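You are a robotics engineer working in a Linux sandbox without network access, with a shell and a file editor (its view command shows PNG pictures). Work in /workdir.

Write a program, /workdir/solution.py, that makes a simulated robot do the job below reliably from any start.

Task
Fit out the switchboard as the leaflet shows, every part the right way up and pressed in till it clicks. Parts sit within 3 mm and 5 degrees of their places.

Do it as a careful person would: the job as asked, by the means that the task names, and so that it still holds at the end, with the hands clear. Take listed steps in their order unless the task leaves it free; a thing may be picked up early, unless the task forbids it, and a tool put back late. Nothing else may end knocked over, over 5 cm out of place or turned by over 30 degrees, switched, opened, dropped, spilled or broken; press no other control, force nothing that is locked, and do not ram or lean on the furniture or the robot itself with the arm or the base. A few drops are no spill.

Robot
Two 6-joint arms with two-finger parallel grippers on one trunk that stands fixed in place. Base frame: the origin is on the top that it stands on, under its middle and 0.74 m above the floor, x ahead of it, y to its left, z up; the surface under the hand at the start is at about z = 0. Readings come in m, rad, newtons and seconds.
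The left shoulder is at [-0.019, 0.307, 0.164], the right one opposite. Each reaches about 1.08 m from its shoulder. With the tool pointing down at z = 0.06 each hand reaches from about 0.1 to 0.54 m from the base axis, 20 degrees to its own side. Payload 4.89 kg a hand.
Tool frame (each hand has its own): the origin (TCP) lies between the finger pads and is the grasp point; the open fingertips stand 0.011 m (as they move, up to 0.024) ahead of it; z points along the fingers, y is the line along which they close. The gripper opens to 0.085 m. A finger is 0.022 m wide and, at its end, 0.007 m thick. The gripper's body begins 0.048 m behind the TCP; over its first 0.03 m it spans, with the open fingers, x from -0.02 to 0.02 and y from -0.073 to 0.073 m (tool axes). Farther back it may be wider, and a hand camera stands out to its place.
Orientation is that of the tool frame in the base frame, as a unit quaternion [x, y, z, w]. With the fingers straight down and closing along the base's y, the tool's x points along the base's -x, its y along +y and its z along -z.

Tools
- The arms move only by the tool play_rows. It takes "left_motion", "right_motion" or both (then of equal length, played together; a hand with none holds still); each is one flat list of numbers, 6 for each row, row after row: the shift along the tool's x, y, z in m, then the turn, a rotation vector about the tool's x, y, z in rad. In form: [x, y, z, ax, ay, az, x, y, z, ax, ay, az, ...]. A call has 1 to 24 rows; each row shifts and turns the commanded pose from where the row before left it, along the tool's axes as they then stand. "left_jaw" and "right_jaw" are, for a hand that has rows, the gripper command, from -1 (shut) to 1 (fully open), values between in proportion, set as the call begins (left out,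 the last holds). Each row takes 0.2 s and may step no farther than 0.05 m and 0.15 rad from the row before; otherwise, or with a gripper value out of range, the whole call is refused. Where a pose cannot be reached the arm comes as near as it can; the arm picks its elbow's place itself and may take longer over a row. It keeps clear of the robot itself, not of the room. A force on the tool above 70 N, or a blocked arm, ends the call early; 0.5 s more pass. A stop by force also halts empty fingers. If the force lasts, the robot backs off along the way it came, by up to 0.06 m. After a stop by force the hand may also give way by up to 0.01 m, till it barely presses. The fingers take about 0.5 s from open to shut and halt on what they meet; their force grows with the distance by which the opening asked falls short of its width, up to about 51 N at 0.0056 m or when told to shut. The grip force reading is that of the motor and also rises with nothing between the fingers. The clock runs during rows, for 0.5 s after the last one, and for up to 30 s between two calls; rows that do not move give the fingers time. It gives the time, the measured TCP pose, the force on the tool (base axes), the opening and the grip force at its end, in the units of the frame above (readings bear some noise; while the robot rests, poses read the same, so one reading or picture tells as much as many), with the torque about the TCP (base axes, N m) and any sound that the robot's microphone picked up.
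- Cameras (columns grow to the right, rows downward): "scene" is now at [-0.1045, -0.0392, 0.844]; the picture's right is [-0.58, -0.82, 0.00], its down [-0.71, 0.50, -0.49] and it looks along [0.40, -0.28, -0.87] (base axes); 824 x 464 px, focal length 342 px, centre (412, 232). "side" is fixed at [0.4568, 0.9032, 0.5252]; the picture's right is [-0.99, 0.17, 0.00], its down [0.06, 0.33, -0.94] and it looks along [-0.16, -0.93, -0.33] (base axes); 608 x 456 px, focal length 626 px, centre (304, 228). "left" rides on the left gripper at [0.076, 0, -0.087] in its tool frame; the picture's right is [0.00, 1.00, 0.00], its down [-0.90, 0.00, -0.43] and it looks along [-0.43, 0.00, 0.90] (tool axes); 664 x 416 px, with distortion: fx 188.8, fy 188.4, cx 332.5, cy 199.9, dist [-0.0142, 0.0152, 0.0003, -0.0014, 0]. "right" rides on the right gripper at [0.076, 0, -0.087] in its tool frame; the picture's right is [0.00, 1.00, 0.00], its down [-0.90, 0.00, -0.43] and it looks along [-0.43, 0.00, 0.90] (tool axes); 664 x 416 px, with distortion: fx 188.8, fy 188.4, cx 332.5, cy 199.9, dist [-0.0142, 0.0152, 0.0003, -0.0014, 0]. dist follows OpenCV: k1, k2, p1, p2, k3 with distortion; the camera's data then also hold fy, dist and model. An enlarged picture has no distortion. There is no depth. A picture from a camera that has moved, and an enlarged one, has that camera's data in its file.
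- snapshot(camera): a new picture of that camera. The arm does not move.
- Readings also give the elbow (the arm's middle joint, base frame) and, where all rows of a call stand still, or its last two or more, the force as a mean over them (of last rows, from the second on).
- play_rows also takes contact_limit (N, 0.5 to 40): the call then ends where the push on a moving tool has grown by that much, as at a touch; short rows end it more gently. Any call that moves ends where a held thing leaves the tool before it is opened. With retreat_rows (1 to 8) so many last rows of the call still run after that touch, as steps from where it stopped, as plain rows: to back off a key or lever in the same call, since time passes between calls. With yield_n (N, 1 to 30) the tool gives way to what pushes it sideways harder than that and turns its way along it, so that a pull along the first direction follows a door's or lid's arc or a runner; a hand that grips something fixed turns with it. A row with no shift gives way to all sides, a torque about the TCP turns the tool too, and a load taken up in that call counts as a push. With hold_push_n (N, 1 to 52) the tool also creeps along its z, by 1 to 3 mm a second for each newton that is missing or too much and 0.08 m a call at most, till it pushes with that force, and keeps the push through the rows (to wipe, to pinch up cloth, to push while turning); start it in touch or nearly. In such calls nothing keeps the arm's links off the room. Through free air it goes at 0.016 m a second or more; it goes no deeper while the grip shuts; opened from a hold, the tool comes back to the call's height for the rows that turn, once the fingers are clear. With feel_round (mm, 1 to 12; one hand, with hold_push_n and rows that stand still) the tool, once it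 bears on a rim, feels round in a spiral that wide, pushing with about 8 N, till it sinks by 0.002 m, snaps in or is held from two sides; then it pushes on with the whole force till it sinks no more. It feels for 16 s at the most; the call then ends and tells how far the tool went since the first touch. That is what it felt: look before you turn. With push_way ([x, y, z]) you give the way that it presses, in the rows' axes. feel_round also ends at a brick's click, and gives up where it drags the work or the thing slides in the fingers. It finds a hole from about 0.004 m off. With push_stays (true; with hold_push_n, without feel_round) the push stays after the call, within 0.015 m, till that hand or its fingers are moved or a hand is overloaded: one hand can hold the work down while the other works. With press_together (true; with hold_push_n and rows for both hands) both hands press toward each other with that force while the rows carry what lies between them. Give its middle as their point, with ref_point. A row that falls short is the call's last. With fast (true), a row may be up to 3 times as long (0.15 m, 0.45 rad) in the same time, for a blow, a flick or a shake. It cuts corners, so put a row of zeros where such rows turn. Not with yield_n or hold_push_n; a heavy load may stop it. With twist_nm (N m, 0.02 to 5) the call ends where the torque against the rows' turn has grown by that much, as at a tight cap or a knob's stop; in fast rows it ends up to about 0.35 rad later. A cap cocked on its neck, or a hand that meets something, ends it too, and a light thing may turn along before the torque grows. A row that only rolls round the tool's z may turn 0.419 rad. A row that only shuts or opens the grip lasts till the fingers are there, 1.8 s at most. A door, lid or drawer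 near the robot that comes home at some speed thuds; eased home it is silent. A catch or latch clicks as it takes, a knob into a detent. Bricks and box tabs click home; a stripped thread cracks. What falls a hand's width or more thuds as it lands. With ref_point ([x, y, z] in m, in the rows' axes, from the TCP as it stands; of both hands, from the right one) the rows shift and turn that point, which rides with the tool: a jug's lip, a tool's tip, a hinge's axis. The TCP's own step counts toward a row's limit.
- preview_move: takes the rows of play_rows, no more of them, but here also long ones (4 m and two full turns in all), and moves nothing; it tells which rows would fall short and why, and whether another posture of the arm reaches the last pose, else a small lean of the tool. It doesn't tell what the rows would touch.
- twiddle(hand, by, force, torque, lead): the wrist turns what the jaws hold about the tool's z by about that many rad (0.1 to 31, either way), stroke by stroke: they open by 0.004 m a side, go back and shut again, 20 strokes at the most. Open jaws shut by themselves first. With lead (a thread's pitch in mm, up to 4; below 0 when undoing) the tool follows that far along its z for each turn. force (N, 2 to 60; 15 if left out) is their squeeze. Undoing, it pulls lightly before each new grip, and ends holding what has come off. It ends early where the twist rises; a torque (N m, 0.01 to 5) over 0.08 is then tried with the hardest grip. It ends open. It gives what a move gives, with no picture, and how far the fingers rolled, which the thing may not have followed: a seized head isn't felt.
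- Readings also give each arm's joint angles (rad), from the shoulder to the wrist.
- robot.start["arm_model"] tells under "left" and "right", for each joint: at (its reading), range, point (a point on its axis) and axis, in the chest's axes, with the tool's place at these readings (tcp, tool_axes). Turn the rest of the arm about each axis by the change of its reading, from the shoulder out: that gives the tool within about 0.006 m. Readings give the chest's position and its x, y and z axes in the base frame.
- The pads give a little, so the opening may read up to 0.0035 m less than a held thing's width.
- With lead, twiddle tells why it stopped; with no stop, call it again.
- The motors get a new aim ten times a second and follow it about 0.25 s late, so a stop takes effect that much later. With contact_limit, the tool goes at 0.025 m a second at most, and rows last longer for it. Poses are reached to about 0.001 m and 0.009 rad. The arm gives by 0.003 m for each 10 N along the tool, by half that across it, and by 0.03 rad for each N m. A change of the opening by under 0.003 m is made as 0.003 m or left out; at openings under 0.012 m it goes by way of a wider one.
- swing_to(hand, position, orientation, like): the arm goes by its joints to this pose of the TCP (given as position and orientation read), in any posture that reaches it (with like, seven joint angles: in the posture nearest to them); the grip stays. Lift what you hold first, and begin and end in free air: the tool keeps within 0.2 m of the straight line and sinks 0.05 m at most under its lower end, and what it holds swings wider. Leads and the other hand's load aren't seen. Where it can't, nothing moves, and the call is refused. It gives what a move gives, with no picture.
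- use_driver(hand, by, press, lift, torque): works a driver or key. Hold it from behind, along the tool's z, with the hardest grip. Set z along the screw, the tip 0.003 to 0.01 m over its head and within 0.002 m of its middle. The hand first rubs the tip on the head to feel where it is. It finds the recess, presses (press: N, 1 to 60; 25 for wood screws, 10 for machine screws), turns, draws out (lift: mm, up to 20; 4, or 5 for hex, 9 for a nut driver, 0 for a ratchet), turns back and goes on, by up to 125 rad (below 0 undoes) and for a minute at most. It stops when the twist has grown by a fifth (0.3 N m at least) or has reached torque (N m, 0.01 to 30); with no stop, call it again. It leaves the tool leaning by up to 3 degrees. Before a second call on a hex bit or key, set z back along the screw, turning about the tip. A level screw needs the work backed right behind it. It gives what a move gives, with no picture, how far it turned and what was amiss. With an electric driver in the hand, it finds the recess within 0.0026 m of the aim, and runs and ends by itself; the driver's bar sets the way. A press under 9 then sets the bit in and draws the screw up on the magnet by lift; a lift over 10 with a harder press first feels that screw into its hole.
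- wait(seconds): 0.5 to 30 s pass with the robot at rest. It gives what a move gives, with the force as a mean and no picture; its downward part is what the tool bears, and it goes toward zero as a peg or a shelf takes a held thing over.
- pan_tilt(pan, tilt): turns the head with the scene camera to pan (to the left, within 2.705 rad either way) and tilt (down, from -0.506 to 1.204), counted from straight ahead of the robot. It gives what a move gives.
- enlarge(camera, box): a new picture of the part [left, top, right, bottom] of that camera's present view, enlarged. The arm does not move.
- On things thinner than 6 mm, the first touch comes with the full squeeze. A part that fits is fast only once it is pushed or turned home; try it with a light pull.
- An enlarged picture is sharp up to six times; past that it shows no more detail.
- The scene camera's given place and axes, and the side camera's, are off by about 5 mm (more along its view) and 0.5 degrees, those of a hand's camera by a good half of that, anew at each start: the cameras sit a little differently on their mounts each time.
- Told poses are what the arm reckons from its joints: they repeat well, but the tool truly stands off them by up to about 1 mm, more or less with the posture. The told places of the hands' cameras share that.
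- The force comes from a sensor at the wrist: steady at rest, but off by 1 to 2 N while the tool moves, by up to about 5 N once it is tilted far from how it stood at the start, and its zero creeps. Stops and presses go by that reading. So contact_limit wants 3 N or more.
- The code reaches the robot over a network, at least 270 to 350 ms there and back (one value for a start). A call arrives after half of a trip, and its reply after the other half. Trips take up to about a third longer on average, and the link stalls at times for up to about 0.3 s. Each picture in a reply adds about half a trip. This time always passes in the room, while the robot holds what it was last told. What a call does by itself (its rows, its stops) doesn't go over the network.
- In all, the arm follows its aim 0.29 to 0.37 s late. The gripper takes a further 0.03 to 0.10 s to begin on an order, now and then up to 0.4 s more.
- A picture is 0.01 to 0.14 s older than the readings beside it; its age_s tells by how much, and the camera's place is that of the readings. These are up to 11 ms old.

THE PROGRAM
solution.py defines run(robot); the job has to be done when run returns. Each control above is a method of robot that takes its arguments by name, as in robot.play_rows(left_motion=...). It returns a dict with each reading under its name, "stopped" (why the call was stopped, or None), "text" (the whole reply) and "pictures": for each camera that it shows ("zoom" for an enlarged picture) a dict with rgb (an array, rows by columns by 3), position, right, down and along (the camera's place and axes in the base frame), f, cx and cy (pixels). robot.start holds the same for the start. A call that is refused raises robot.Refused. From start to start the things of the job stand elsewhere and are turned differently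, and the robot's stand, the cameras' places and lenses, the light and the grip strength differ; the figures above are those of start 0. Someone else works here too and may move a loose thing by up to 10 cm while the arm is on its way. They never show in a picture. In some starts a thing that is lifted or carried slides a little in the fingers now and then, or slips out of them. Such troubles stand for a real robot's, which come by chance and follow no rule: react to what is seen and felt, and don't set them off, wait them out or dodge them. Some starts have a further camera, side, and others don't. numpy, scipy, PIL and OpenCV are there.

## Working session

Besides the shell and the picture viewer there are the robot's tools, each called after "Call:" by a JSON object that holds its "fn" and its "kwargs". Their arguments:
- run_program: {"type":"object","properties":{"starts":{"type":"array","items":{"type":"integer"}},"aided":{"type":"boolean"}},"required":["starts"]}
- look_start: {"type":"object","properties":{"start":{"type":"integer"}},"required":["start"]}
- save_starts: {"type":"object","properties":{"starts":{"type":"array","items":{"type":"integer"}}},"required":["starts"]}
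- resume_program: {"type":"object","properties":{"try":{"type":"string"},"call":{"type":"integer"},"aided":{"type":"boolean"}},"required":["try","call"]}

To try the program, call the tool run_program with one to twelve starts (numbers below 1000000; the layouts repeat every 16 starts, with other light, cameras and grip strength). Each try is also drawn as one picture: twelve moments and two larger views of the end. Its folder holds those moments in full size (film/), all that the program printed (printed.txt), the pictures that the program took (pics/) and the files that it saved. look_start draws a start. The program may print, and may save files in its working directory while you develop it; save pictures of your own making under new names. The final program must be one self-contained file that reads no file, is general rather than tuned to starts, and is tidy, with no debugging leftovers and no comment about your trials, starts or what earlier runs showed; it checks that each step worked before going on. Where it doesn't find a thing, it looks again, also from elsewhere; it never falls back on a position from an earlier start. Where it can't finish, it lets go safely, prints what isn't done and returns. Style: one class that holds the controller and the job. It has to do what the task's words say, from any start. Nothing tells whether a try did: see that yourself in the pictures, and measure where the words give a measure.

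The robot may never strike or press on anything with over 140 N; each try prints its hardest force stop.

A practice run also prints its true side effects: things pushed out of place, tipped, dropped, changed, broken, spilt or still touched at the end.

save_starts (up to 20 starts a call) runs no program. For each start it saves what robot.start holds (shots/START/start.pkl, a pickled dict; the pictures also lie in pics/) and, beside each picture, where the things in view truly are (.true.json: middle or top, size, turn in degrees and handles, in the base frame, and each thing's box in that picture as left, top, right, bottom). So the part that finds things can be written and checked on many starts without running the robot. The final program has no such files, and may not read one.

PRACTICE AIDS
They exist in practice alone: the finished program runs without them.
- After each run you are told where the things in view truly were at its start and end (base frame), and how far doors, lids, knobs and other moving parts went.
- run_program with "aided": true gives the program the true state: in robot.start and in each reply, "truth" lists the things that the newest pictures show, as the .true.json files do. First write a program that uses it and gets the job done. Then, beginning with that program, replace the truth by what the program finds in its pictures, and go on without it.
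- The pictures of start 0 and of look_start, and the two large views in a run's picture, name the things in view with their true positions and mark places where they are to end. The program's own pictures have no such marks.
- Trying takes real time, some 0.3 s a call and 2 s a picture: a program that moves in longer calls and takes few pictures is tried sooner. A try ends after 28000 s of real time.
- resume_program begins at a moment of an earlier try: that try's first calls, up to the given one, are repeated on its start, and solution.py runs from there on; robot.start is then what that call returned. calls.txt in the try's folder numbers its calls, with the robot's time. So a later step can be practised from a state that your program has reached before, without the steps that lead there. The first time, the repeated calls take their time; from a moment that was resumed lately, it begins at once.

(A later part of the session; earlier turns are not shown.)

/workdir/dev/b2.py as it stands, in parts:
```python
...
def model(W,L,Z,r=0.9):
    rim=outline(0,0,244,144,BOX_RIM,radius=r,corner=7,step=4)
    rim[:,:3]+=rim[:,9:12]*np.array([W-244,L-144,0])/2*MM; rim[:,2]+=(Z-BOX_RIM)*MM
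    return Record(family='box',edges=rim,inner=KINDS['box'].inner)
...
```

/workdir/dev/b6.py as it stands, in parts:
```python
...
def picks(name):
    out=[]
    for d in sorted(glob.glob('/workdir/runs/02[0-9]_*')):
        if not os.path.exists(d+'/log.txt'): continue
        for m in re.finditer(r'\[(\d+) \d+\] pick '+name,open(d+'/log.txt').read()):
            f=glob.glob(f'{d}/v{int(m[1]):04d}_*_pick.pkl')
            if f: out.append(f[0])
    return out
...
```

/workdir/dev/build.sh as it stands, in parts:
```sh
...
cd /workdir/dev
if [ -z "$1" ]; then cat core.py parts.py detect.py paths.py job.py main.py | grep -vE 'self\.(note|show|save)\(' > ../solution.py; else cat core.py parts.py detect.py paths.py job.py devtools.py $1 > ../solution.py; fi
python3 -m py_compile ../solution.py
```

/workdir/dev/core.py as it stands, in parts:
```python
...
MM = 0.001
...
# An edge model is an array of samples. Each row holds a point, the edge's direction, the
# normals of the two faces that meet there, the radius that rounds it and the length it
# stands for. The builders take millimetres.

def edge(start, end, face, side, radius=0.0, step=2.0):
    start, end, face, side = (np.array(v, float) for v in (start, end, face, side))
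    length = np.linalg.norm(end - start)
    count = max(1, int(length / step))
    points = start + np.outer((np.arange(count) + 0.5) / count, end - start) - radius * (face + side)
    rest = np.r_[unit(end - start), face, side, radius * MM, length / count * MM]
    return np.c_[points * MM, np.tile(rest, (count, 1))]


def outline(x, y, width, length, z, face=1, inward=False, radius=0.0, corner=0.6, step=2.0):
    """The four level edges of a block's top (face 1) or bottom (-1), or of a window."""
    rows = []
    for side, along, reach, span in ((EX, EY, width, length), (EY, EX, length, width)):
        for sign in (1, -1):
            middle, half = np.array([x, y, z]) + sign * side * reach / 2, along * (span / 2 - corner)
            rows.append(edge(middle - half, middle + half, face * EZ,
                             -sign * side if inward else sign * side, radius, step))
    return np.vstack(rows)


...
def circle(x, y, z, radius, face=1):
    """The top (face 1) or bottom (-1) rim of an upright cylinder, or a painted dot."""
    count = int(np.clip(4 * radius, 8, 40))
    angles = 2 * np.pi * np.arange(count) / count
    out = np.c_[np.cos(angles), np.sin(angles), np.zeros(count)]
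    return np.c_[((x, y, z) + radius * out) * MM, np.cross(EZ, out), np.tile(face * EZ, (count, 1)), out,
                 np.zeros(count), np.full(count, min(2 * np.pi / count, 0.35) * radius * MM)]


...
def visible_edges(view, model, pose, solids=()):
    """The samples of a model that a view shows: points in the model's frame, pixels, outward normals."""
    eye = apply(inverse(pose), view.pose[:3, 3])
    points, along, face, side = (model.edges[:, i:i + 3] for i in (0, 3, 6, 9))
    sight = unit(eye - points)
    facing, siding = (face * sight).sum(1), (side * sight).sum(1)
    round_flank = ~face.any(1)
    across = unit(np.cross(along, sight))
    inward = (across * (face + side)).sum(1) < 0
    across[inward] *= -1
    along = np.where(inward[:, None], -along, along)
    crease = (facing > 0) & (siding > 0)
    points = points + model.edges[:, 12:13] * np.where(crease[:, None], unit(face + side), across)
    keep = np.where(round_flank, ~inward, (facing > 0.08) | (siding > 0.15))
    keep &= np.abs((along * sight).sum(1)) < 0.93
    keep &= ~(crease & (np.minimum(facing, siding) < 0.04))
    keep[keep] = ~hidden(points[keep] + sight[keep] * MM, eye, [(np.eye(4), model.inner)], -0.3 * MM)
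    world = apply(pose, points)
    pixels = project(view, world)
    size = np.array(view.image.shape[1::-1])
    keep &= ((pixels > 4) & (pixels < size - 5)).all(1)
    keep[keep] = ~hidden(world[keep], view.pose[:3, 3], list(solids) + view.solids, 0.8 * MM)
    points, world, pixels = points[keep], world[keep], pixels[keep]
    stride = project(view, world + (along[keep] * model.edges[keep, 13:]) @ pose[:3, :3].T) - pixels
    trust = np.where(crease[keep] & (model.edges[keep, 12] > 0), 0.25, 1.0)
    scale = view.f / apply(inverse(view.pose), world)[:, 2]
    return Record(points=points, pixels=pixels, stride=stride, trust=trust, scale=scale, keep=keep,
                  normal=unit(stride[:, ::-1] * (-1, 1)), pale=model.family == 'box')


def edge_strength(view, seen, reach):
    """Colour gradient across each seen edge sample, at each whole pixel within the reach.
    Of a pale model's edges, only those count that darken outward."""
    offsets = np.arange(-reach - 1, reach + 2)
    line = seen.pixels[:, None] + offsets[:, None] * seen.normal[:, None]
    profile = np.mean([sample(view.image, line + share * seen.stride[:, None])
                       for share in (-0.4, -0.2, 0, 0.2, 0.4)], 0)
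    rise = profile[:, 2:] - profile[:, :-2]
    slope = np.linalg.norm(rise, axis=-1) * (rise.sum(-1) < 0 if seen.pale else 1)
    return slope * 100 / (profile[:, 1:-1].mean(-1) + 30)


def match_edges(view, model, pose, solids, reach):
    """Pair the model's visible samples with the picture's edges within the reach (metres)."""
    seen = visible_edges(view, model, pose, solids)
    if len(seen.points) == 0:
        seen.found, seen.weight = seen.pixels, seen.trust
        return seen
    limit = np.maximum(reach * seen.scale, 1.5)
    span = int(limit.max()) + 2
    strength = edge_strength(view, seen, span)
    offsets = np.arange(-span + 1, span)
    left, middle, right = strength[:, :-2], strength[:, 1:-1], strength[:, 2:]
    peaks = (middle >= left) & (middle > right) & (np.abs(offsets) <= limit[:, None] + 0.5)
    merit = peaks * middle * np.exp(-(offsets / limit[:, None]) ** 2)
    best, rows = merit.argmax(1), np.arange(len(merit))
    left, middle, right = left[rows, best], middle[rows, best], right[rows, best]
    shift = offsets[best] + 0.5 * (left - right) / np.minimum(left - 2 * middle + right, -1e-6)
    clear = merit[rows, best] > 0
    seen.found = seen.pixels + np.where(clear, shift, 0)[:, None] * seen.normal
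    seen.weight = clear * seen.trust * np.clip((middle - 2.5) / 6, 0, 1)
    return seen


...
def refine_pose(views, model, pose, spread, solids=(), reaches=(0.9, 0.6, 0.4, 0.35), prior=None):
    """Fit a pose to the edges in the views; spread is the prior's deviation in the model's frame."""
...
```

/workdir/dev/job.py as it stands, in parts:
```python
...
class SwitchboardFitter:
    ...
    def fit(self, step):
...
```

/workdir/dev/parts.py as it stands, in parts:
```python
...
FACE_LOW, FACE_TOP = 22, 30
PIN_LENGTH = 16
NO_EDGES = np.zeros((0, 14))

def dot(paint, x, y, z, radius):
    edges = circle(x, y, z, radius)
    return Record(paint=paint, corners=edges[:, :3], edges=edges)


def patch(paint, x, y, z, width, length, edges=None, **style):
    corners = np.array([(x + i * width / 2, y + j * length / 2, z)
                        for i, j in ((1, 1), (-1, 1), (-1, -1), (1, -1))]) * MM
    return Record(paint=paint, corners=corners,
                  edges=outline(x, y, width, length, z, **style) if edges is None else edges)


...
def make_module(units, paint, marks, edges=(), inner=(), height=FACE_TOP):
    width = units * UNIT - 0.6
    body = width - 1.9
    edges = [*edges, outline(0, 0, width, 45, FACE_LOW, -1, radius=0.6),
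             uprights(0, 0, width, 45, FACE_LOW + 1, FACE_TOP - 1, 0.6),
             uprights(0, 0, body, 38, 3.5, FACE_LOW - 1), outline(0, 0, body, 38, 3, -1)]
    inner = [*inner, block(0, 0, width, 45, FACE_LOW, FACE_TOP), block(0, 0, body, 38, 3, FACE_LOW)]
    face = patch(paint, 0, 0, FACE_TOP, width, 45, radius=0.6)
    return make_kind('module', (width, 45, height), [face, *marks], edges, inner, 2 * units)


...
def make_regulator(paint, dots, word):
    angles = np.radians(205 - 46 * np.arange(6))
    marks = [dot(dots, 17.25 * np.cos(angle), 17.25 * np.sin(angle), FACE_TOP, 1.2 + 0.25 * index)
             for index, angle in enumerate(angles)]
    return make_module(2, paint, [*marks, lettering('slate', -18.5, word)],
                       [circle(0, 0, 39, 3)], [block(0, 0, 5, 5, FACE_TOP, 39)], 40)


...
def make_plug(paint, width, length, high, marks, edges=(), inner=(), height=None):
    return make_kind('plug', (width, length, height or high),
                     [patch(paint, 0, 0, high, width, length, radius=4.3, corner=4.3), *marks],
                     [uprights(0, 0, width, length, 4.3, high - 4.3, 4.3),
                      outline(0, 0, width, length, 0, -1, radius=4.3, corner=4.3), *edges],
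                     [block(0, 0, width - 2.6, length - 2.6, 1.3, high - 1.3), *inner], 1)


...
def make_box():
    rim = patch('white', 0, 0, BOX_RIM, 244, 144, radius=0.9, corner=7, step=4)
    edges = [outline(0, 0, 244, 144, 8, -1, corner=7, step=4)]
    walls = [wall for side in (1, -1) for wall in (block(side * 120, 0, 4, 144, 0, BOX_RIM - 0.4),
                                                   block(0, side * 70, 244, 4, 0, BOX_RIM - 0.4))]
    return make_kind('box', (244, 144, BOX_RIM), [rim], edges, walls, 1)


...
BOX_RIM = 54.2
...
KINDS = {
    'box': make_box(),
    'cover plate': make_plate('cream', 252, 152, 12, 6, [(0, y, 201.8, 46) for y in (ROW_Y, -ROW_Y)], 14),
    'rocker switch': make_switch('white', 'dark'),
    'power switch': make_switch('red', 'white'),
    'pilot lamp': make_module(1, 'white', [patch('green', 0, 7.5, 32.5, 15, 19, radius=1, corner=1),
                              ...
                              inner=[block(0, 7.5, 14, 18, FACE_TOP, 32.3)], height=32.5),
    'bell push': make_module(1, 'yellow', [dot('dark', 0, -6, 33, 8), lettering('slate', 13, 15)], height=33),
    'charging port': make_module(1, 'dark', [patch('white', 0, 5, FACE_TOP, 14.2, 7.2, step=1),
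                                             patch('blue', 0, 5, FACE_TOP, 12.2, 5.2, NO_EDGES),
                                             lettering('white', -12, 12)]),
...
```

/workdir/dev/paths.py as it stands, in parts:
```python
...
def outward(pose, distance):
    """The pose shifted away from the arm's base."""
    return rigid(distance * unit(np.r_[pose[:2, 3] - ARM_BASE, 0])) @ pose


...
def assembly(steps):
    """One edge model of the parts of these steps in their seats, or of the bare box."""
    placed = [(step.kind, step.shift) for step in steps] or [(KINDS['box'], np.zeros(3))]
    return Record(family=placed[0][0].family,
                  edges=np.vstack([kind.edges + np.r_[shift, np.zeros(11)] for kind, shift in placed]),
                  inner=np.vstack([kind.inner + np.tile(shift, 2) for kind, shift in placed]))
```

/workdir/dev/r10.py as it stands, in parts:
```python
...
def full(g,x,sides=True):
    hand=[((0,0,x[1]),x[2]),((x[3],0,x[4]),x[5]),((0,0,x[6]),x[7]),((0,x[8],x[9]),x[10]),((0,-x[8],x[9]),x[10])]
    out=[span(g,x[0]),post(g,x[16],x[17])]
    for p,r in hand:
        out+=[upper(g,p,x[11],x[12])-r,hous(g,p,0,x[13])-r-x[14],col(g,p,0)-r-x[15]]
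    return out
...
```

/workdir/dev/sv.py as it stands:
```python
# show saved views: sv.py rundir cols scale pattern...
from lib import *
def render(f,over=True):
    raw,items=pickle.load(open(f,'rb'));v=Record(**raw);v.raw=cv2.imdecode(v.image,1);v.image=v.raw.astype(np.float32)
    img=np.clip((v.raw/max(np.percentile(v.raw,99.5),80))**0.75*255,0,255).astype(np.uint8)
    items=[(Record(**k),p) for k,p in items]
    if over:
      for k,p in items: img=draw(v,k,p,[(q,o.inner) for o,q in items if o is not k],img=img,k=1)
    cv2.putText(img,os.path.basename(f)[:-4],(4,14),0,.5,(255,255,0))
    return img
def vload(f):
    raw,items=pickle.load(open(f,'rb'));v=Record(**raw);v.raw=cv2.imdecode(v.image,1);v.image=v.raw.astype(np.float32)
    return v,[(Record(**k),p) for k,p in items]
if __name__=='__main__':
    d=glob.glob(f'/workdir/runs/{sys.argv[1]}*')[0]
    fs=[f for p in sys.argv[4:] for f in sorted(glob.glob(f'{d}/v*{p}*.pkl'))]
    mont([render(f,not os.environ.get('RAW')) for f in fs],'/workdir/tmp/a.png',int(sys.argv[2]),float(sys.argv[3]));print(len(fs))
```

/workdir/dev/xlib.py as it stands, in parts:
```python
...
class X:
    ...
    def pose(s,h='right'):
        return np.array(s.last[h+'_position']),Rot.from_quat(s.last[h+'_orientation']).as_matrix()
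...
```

View /workdir/tmp/a.png

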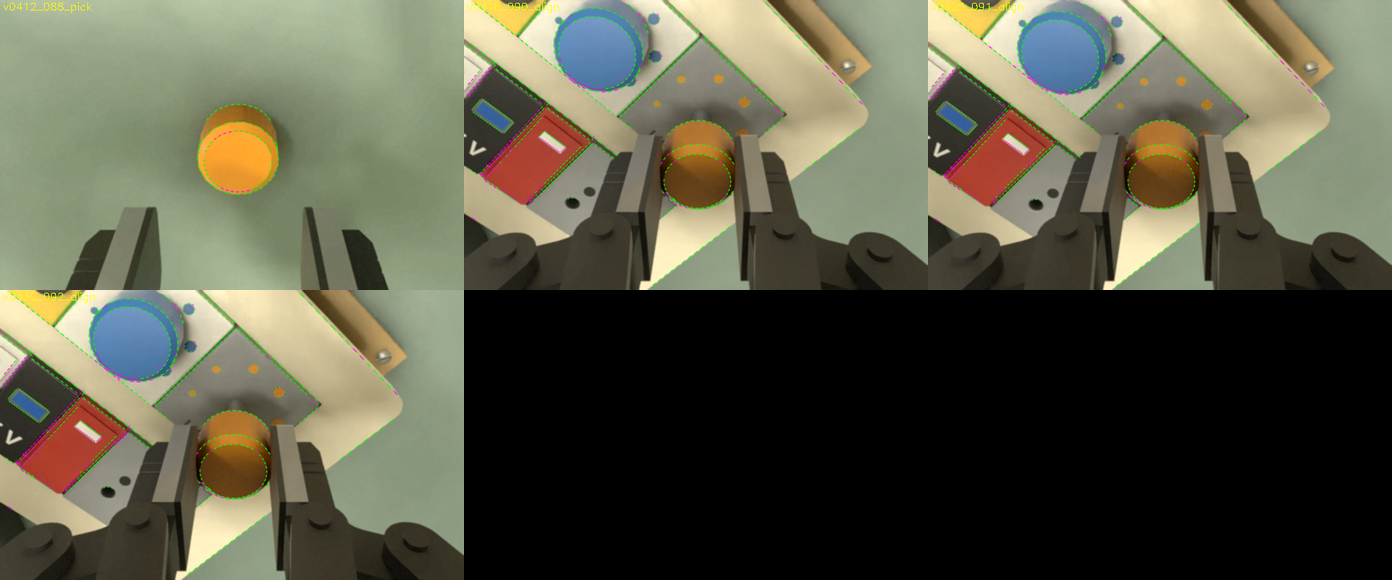

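```bash
cd /workdir/dev; python3 - <<'E'
import re
s=open('core.py').read()
s=s.replace("""    return slope * 100 / (profile[:, 1:-1].mean(-1) + 30)
""","""    return slope * 110 / (cv2.dilate(profile[:, 1:-1].mean(-1), np.ones((1, 13))) + 30)
""")
open('core_new.py','w').write(s)
s=open('parts.py').read()
s=s.replace("""[dot('dark', 0, -6, 33, 8), lettering""","""[dot('dark', 0, -6, 31.8, 8.45), lettering""")
s=s.replace("""[patch('white', 0, 5, FACE_TOP, 14.2, 7.2, step=1),
                                             patch('blue', 0, 5, FACE_TOP, 12.2, 5.2, NO_EDGES),""","""[patch('white', 0, 5.4, 30.3, 14.4, 7.4, step=1),
                                             patch('blue', 0, 5.4, 30.3, 12.1, 5.1, step=1),""")
s=s.replace("[circle(0, 0, 39, 3)]","[circle(0, 0, 38.6, 2.9)]")
open('parts.py','w').write(s)
E
cat > b8.py <<'E'
from b6 import *
import core,off
res={}
for variant in ('old','new'):
    if variant=='new':
        src=open('core_new.py').read(); i=src.index('def edge_strength');j=src.index('def match_edges')
        exec(src[i:j],vars(core))
    for name in KINDS:
        if name=='box':continue
        fs=[f for f in picks(name) if '026_' in f and 'start25' not in f]
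        seen={};[seen.setdefault(os.path.dirname(f),[]).append(f) for f in fs]
        for d,v in seen.items():
          for f in v[:3 if 'rocker' in name else 1]:
            view,it=vload(f);fit=refine_pose([view],KINDS[name],it[0][1],(3*MM,3*MM,5*MM,1e-4,1e-4,.05),(),(0.9,.6,.45,.4,.35))
            res.setdefault(variant,{}).setdefault(name,[]).append((d[-2:],fit.pose[2,3]*1e3,fit.support))
for variant in res:
    R=res[variant];allz={}
    for n in R:
        for st,z,_ in R[n]: allz.setdefault(st,[]).append(z)
    med={st:np.median(z) for st,z in allz.items()}
    print(variant,{k:round(float(v),1) for k,v in med.items()})
    for n in R:
        z=np.array([z-med[st] for st,z,_ in R[n]]);print(f'   {n:15s} mean {z.mean():5.2f} sd {z.std():4.2f} n {len(z)} support {np.mean([s for *_,s in R[n]]):.2f}')
E
python3 b8.py
```

```text
old {'16': 0.7, '18': -0.2, '20': 0.3, '22': -0.2, '23': 0.6, '17': 1.1, '24': 1.4}
   cover plate     mean -0.16 sd 0.23 n 4 support 0.85
   rocker switch   mean -0.08 sd 0.48 n 15 support 0.88
   power switch    mean -0.22 sd 1.12 n 5 support 0.92
   pilot lamp      mean  0.23 sd 0.44 n 6 support 0.96
   bell push       mean -0.31 sd 0.25 n 5 support 0.90
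   charging port   mean -2.40 sd 1.09 n 4 support 0.95
   fan regulator   mean -0.02 sd 0.12 n 5 support 0.87
   dimmer          mean -0.44 sd 0.50 n 5 support 0.80
   white socket    mean  0.61 sd 0.13 n 5 support 0.96
   grey socket     mean  0.42 sd 0.19 n 4 support 0.97
   blue knob       mean -0.90 sd 0.91 n 3 support 0.76
   orange knob     mean  0.55 sd 0.13 n 3 support 0.82
   night light     mean 21.77 sd 0.00 n 1 support 0.71
   phone adaptor   mean 20.97 sd 0.28 n 3 support 0.79
   grid frame      mean  0.56 sd 0.40 n 7 support 0.74
new {'16': 0.5, '18': -0.3, '20': 0.2, '22': -0.4, '23': 0.4, '17': 0.8, '24': 1.5}
   cover plate     mean -0.13 sd 0.24 n 4 support 0.83
   rocker switch   mean -0.15 sd 0.42 n 15 support 0.91
   power switch    mean -0.48 sd 0.59 n 5 support 0.94
   pilot lamp      mean -0.14 sd 0.30 n 6 support 0.95
   bell push       mean -0.20 sd 0.20 n 5 support 0.90
   charging port   mean -2.18 sd 1.14 n 4 support 0.95
   fan regulator   mean -0.12 sd 0.13 n 5 support 0.88
   dimmer          mean -0.40 sd 0.53 n 5 support 0.79
   white socket    mean  0.41 sd 0.16 n 5 support 0.98
   grey socket     mean  0.39 sd 0.19 n 4 support 0.97
   blue knob       mean -0.76 sd 0.95 n 3 support 0.77
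   orange knob     mean  0.45 sd 0.07 n 3 support 0.85
   night light     mean 21.61 sd 0.00 n 1 support 0.72
   phone adaptor   mean 21.48 sd 0.43 n 3 support 0.80
   grid frame      mean  0.82 sd 0.45 n 7 support 0.75
```

```bash
cd /workdir/dev; cp job.py job_026.py; python3 - <<'E'
s=open('core.py').read()
def rep(a,b,n=1):
    global s
    assert s.count(a)>=1,a
    s=s.replace(a,b)
rep("""# normals of the two faces that meet there, the radius that rounds it and the length it
# stands for. The builders take millimetres.""","""# normals of the two faces that meet there, the radius that rounds it, the length it stands
# for and whether the picture has to brighten (1) or darken (-1) outward across it. The
# builders take millimetres.""")
rep("def edge(start, end, face, side, radius=0.0, step=2.0):","def edge(start, end, face, side, radius=0.0, step=2.0, contrast=0):")
rep("radius * MM, length / count * MM]","radius * MM, length / count * MM, contrast]")
rep("def outline(x, y, width, length, z, face=1, inward=False, radius=0.0, corner=0.6, step=2.0):","def outline(x, y, width, length, z, face=1, inward=False, corner=0.6, **style):")
rep("-sign * side if inward else sign * side, radius, step))","-sign * side if inward else sign * side, **style))")
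rep("np.zeros(count), np.full(count, min(2 * np.pi / count, 0.35) * radius * MM)]","np.tile((0, min(2 * np.pi / count, 0.35) * radius * MM, 0), (count, 1))]")
rep("model.edges[keep, 13:])","model.edges[keep, 13:14])")
rep("pale=model.family == 'box')","contrast=model.edges[keep, 14:])")
rep('''    """Colour gradient across each seen edge sample, at each whole pixel within the reach.
    Of a pale model's edges, only those count that darken outward."""''','''    """Colour gradient across each seen edge sample, at each whole pixel within the reach."""''')
rep("(rise.sum(-1) < 0 if seen.pale else 1)","(rise.sum(-1) * seen.contrast >= 0)")
rep("return slope * 100 / (profile[:, 1:-1].mean(-1) + 30)","return slope * 110 / (cv2.dilate(profile[:, 1:-1].mean(-1), np.ones((1, 13))) + 30)")
open('core.py','w').write(s)
s=open('parts.py').read()
rep("NO_EDGES = np.zeros((0, 14))","NO_EDGES = np.zeros((0, 15))")
rep("face = patch(paint, 0, 0, FACE_TOP, width, 45, radius=0.6)","face = patch(paint, 0, 0, FACE_TOP, width, 45, radius=0.6, contrast=paint == 'dark')")
rep("[patch(paint, 0, 0, high, width, length, radius=4.3, corner=4.3), *marks]","[patch(paint, 0, 0, high, width, length, radius=4.3, corner=4.3, contrast=paint == 'dark'), *marks]")
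rep("""rim = patch('white', 0, 0, BOX_RIM, 244, 144, radius=0.9, corner=7, step=4)
    edges = [outline(0, 0, 244, 144, 8, -1, corner=7, step=4)]""","""rim = patch('white', 0, 0, BOX_RIM, 244, 144, radius=0.9, corner=7, step=4, contrast=-1)
    edges = [outline(0, 0, 244, 144, 8, -1, corner=7, step=4, contrast=-1)]""")
open('parts.py','w').write(s)
s=open('paths.py').read()
rep("""    return Record(family=placed[0][0].family,
                  edges=np.vstack([kind.edges + np.r_[shift, np.zeros(11)] for kind, shift in placed]),""","""    return Record(edges=np.vstack([kind.edges + np.r_[shift, np.zeros(12)] for kind, shift in placed]),""")
open('paths.py','w').write(s)
s=open('sv.py').read()
s=s.replace("def render(","def kind(k):\n    k=Record(**k)\n    if k.edges.shape[1]==14: k.edges=np.c_[k.edges,np.zeros(len(k.edges))]\n    return k\ndef render(").replace("Record(**k),p","kind(k),p")
open('sv.py','w').write(s)
s=open('b2.py').read()
s=s.replace("corner=7,step=4)","corner=7,step=4,contrast=-1)")
open('b2.py','w').write(s)
s=open('b8.py').read()
s=s.replace("('old','new')","('cur',)")
open('b8.py','w').write(s)
E
rm core_new.py; python3 b2.py; python3 b8.py
```

```text
16 mount [ 0.7   0.58  1.17 -0.56  2.99 -0.25] box [  272.49  -400.68 -1572.71] dW dL dZ [ 0.54  0.44 -0.  ] slack 0.31312345411068326 7.0
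17 mount [-1.44 -0.41  0.2   4.37 -2.04  1.85] box [  273.19  -400.03 -1571.01] dW dL dZ [ 0.96  0.69 -0.  ] slack 0.4315746136510054 7.1
18 mount [ 1.9   2.42 -3.07 -0.62 -2.66 -4.3 ] box [  272.76  -399.82 -1572.86] dW dL dZ [ 0.42  0.4  -0.  ] slack 0.668815812378047 7.7
20 mount [ 0.21  2.51  2.9  -1.82  0.34  1.81] box [  272.48  -499.85 -1570.35] dW dL dZ [0.24 0.24 0.  ] slack 0.17538021068545412 4.5
22 mount [ 3.57  0.66 -3.84  1.05  4.33  0.29] box [  273.12  -399.78 -1571.69] dW dL dZ [ 0.97  0.76 -0.  ] slack 0.19965160001902502 7.5
23 mount [ 0.11  0.31  0.35 -1.62 -0.13  0.94] box [  272.83  -450.05 -1573.02] dW dL dZ [ 0.56  0.49 -0.  ] slack 0.13245390136290247 4.1
24 mount [-1.06  1.22 -2.02 -1.93  3.14 -3.69] box [  273.61  -500.09 -1573.87] dW dL dZ [ 0.36  0.4  -0.  ] slack 0.6804053094913328 8.5
cur {'16': 0.5, '18': -0.3, '20': 0.2, '22': -0.4, '23': 0.4, '17': 0.8, '24': 1.5}
   cover plate     mean -0.13 sd 0.24 n 4 support 0.83
   rocker switch   mean -0.15 sd 0.42 n 15 support 0.91
   power switch    mean -0.48 sd 0.59 n 5 support 0.94
   pilot lamp      mean -0.14 sd 0.30 n 6 support 0.95
   bell push       mean -0.20 sd 0.20 n 5 support 0.90
   charging port   mean -1.61 sd 0.72 n 4 support 0.93
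   fan regulator   mean -0.12 sd 0.13 n 5 support 0.88
   dimmer          mean -0.40 sd 0.53 n 5 support 0.79
   white socket    mean  0.41 sd 0.16 n 5 support 0.98
   grey socket     mean  0.39 sd 0.19 n 4 support 0.97
   blue knob       mean -0.76 sd 0.95 n 3 support 0.77
   orange knob     mean  0.45 sd 0.07 n 3 support 0.85
   night light     mean 21.61 sd 0.00 n 1 support 0.72
   phone adaptor   mean 21.52 sd 0.43 n 3 support 0.78
   grid frame      mean  0.82 sd 0.45 n 7 support 0.75
```

```bash
cd /workdir; ls; wc -l dev/*.py | tail -60
```

```text
__pycache__
dev
mont.py
pics
runs
shots
solution.py
start0
tmp
    23 dev/e2.py
    31 dev/e3.py
    15 dev/e4.py
    15 dev/e5.py
    16 dev/e6.py
    16 dev/e7.py
    33 dev/e8.py
    51 dev/e9.py
     2 dev/full.py
    27 dev/g1.py
   465 dev/job.py
   465 dev/job_026.py
   281 dev/job_old.py
    13 dev/kin.py
     4 dev/lib.py
     4 dev/lib2.py
    29 dev/m1.py
    11 dev/m10.py
    11 dev/m11.py
    16 dev/m2.py
    11 dev/m3.py
    10 dev/m4.py
    39 dev/m5.py
    33 dev/m6.py
    12 dev/m7.py
    13 dev/m8.py
     6 dev/m9.py
     4 dev/main.py
    82 dev/off.py
    23 dev/p1.py
    29 dev/p2.py
    16 dev/p3.py
    17 dev/p4.py
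   185 dev/parts.py
   250 dev/paths.py
    28 dev/probe1.py
     6 dev/q1.py
     9 dev/q2.py
    13 dev/q3.py
    15 dev/q4.py
     4 dev/q5.py
    35 dev/r1.py
    13 dev/r10.py
    21 dev/r11.py
    21 dev/r12.py
    11 dev/r2.py
    20 dev/r3.py
    18 dev/r4.py
    31 dev/r5.py
    24 dev/r6.py
    12 dev/r7.py
    21 dev/r8.py
    11 dev/r9.py
    30 dev/robot0.py
    21 dev/sv.py
    15 dev/t1.py
    12 dev/t2.py
    10 dev/t3.py
    76 dev/xlib.py
  3493 total
```

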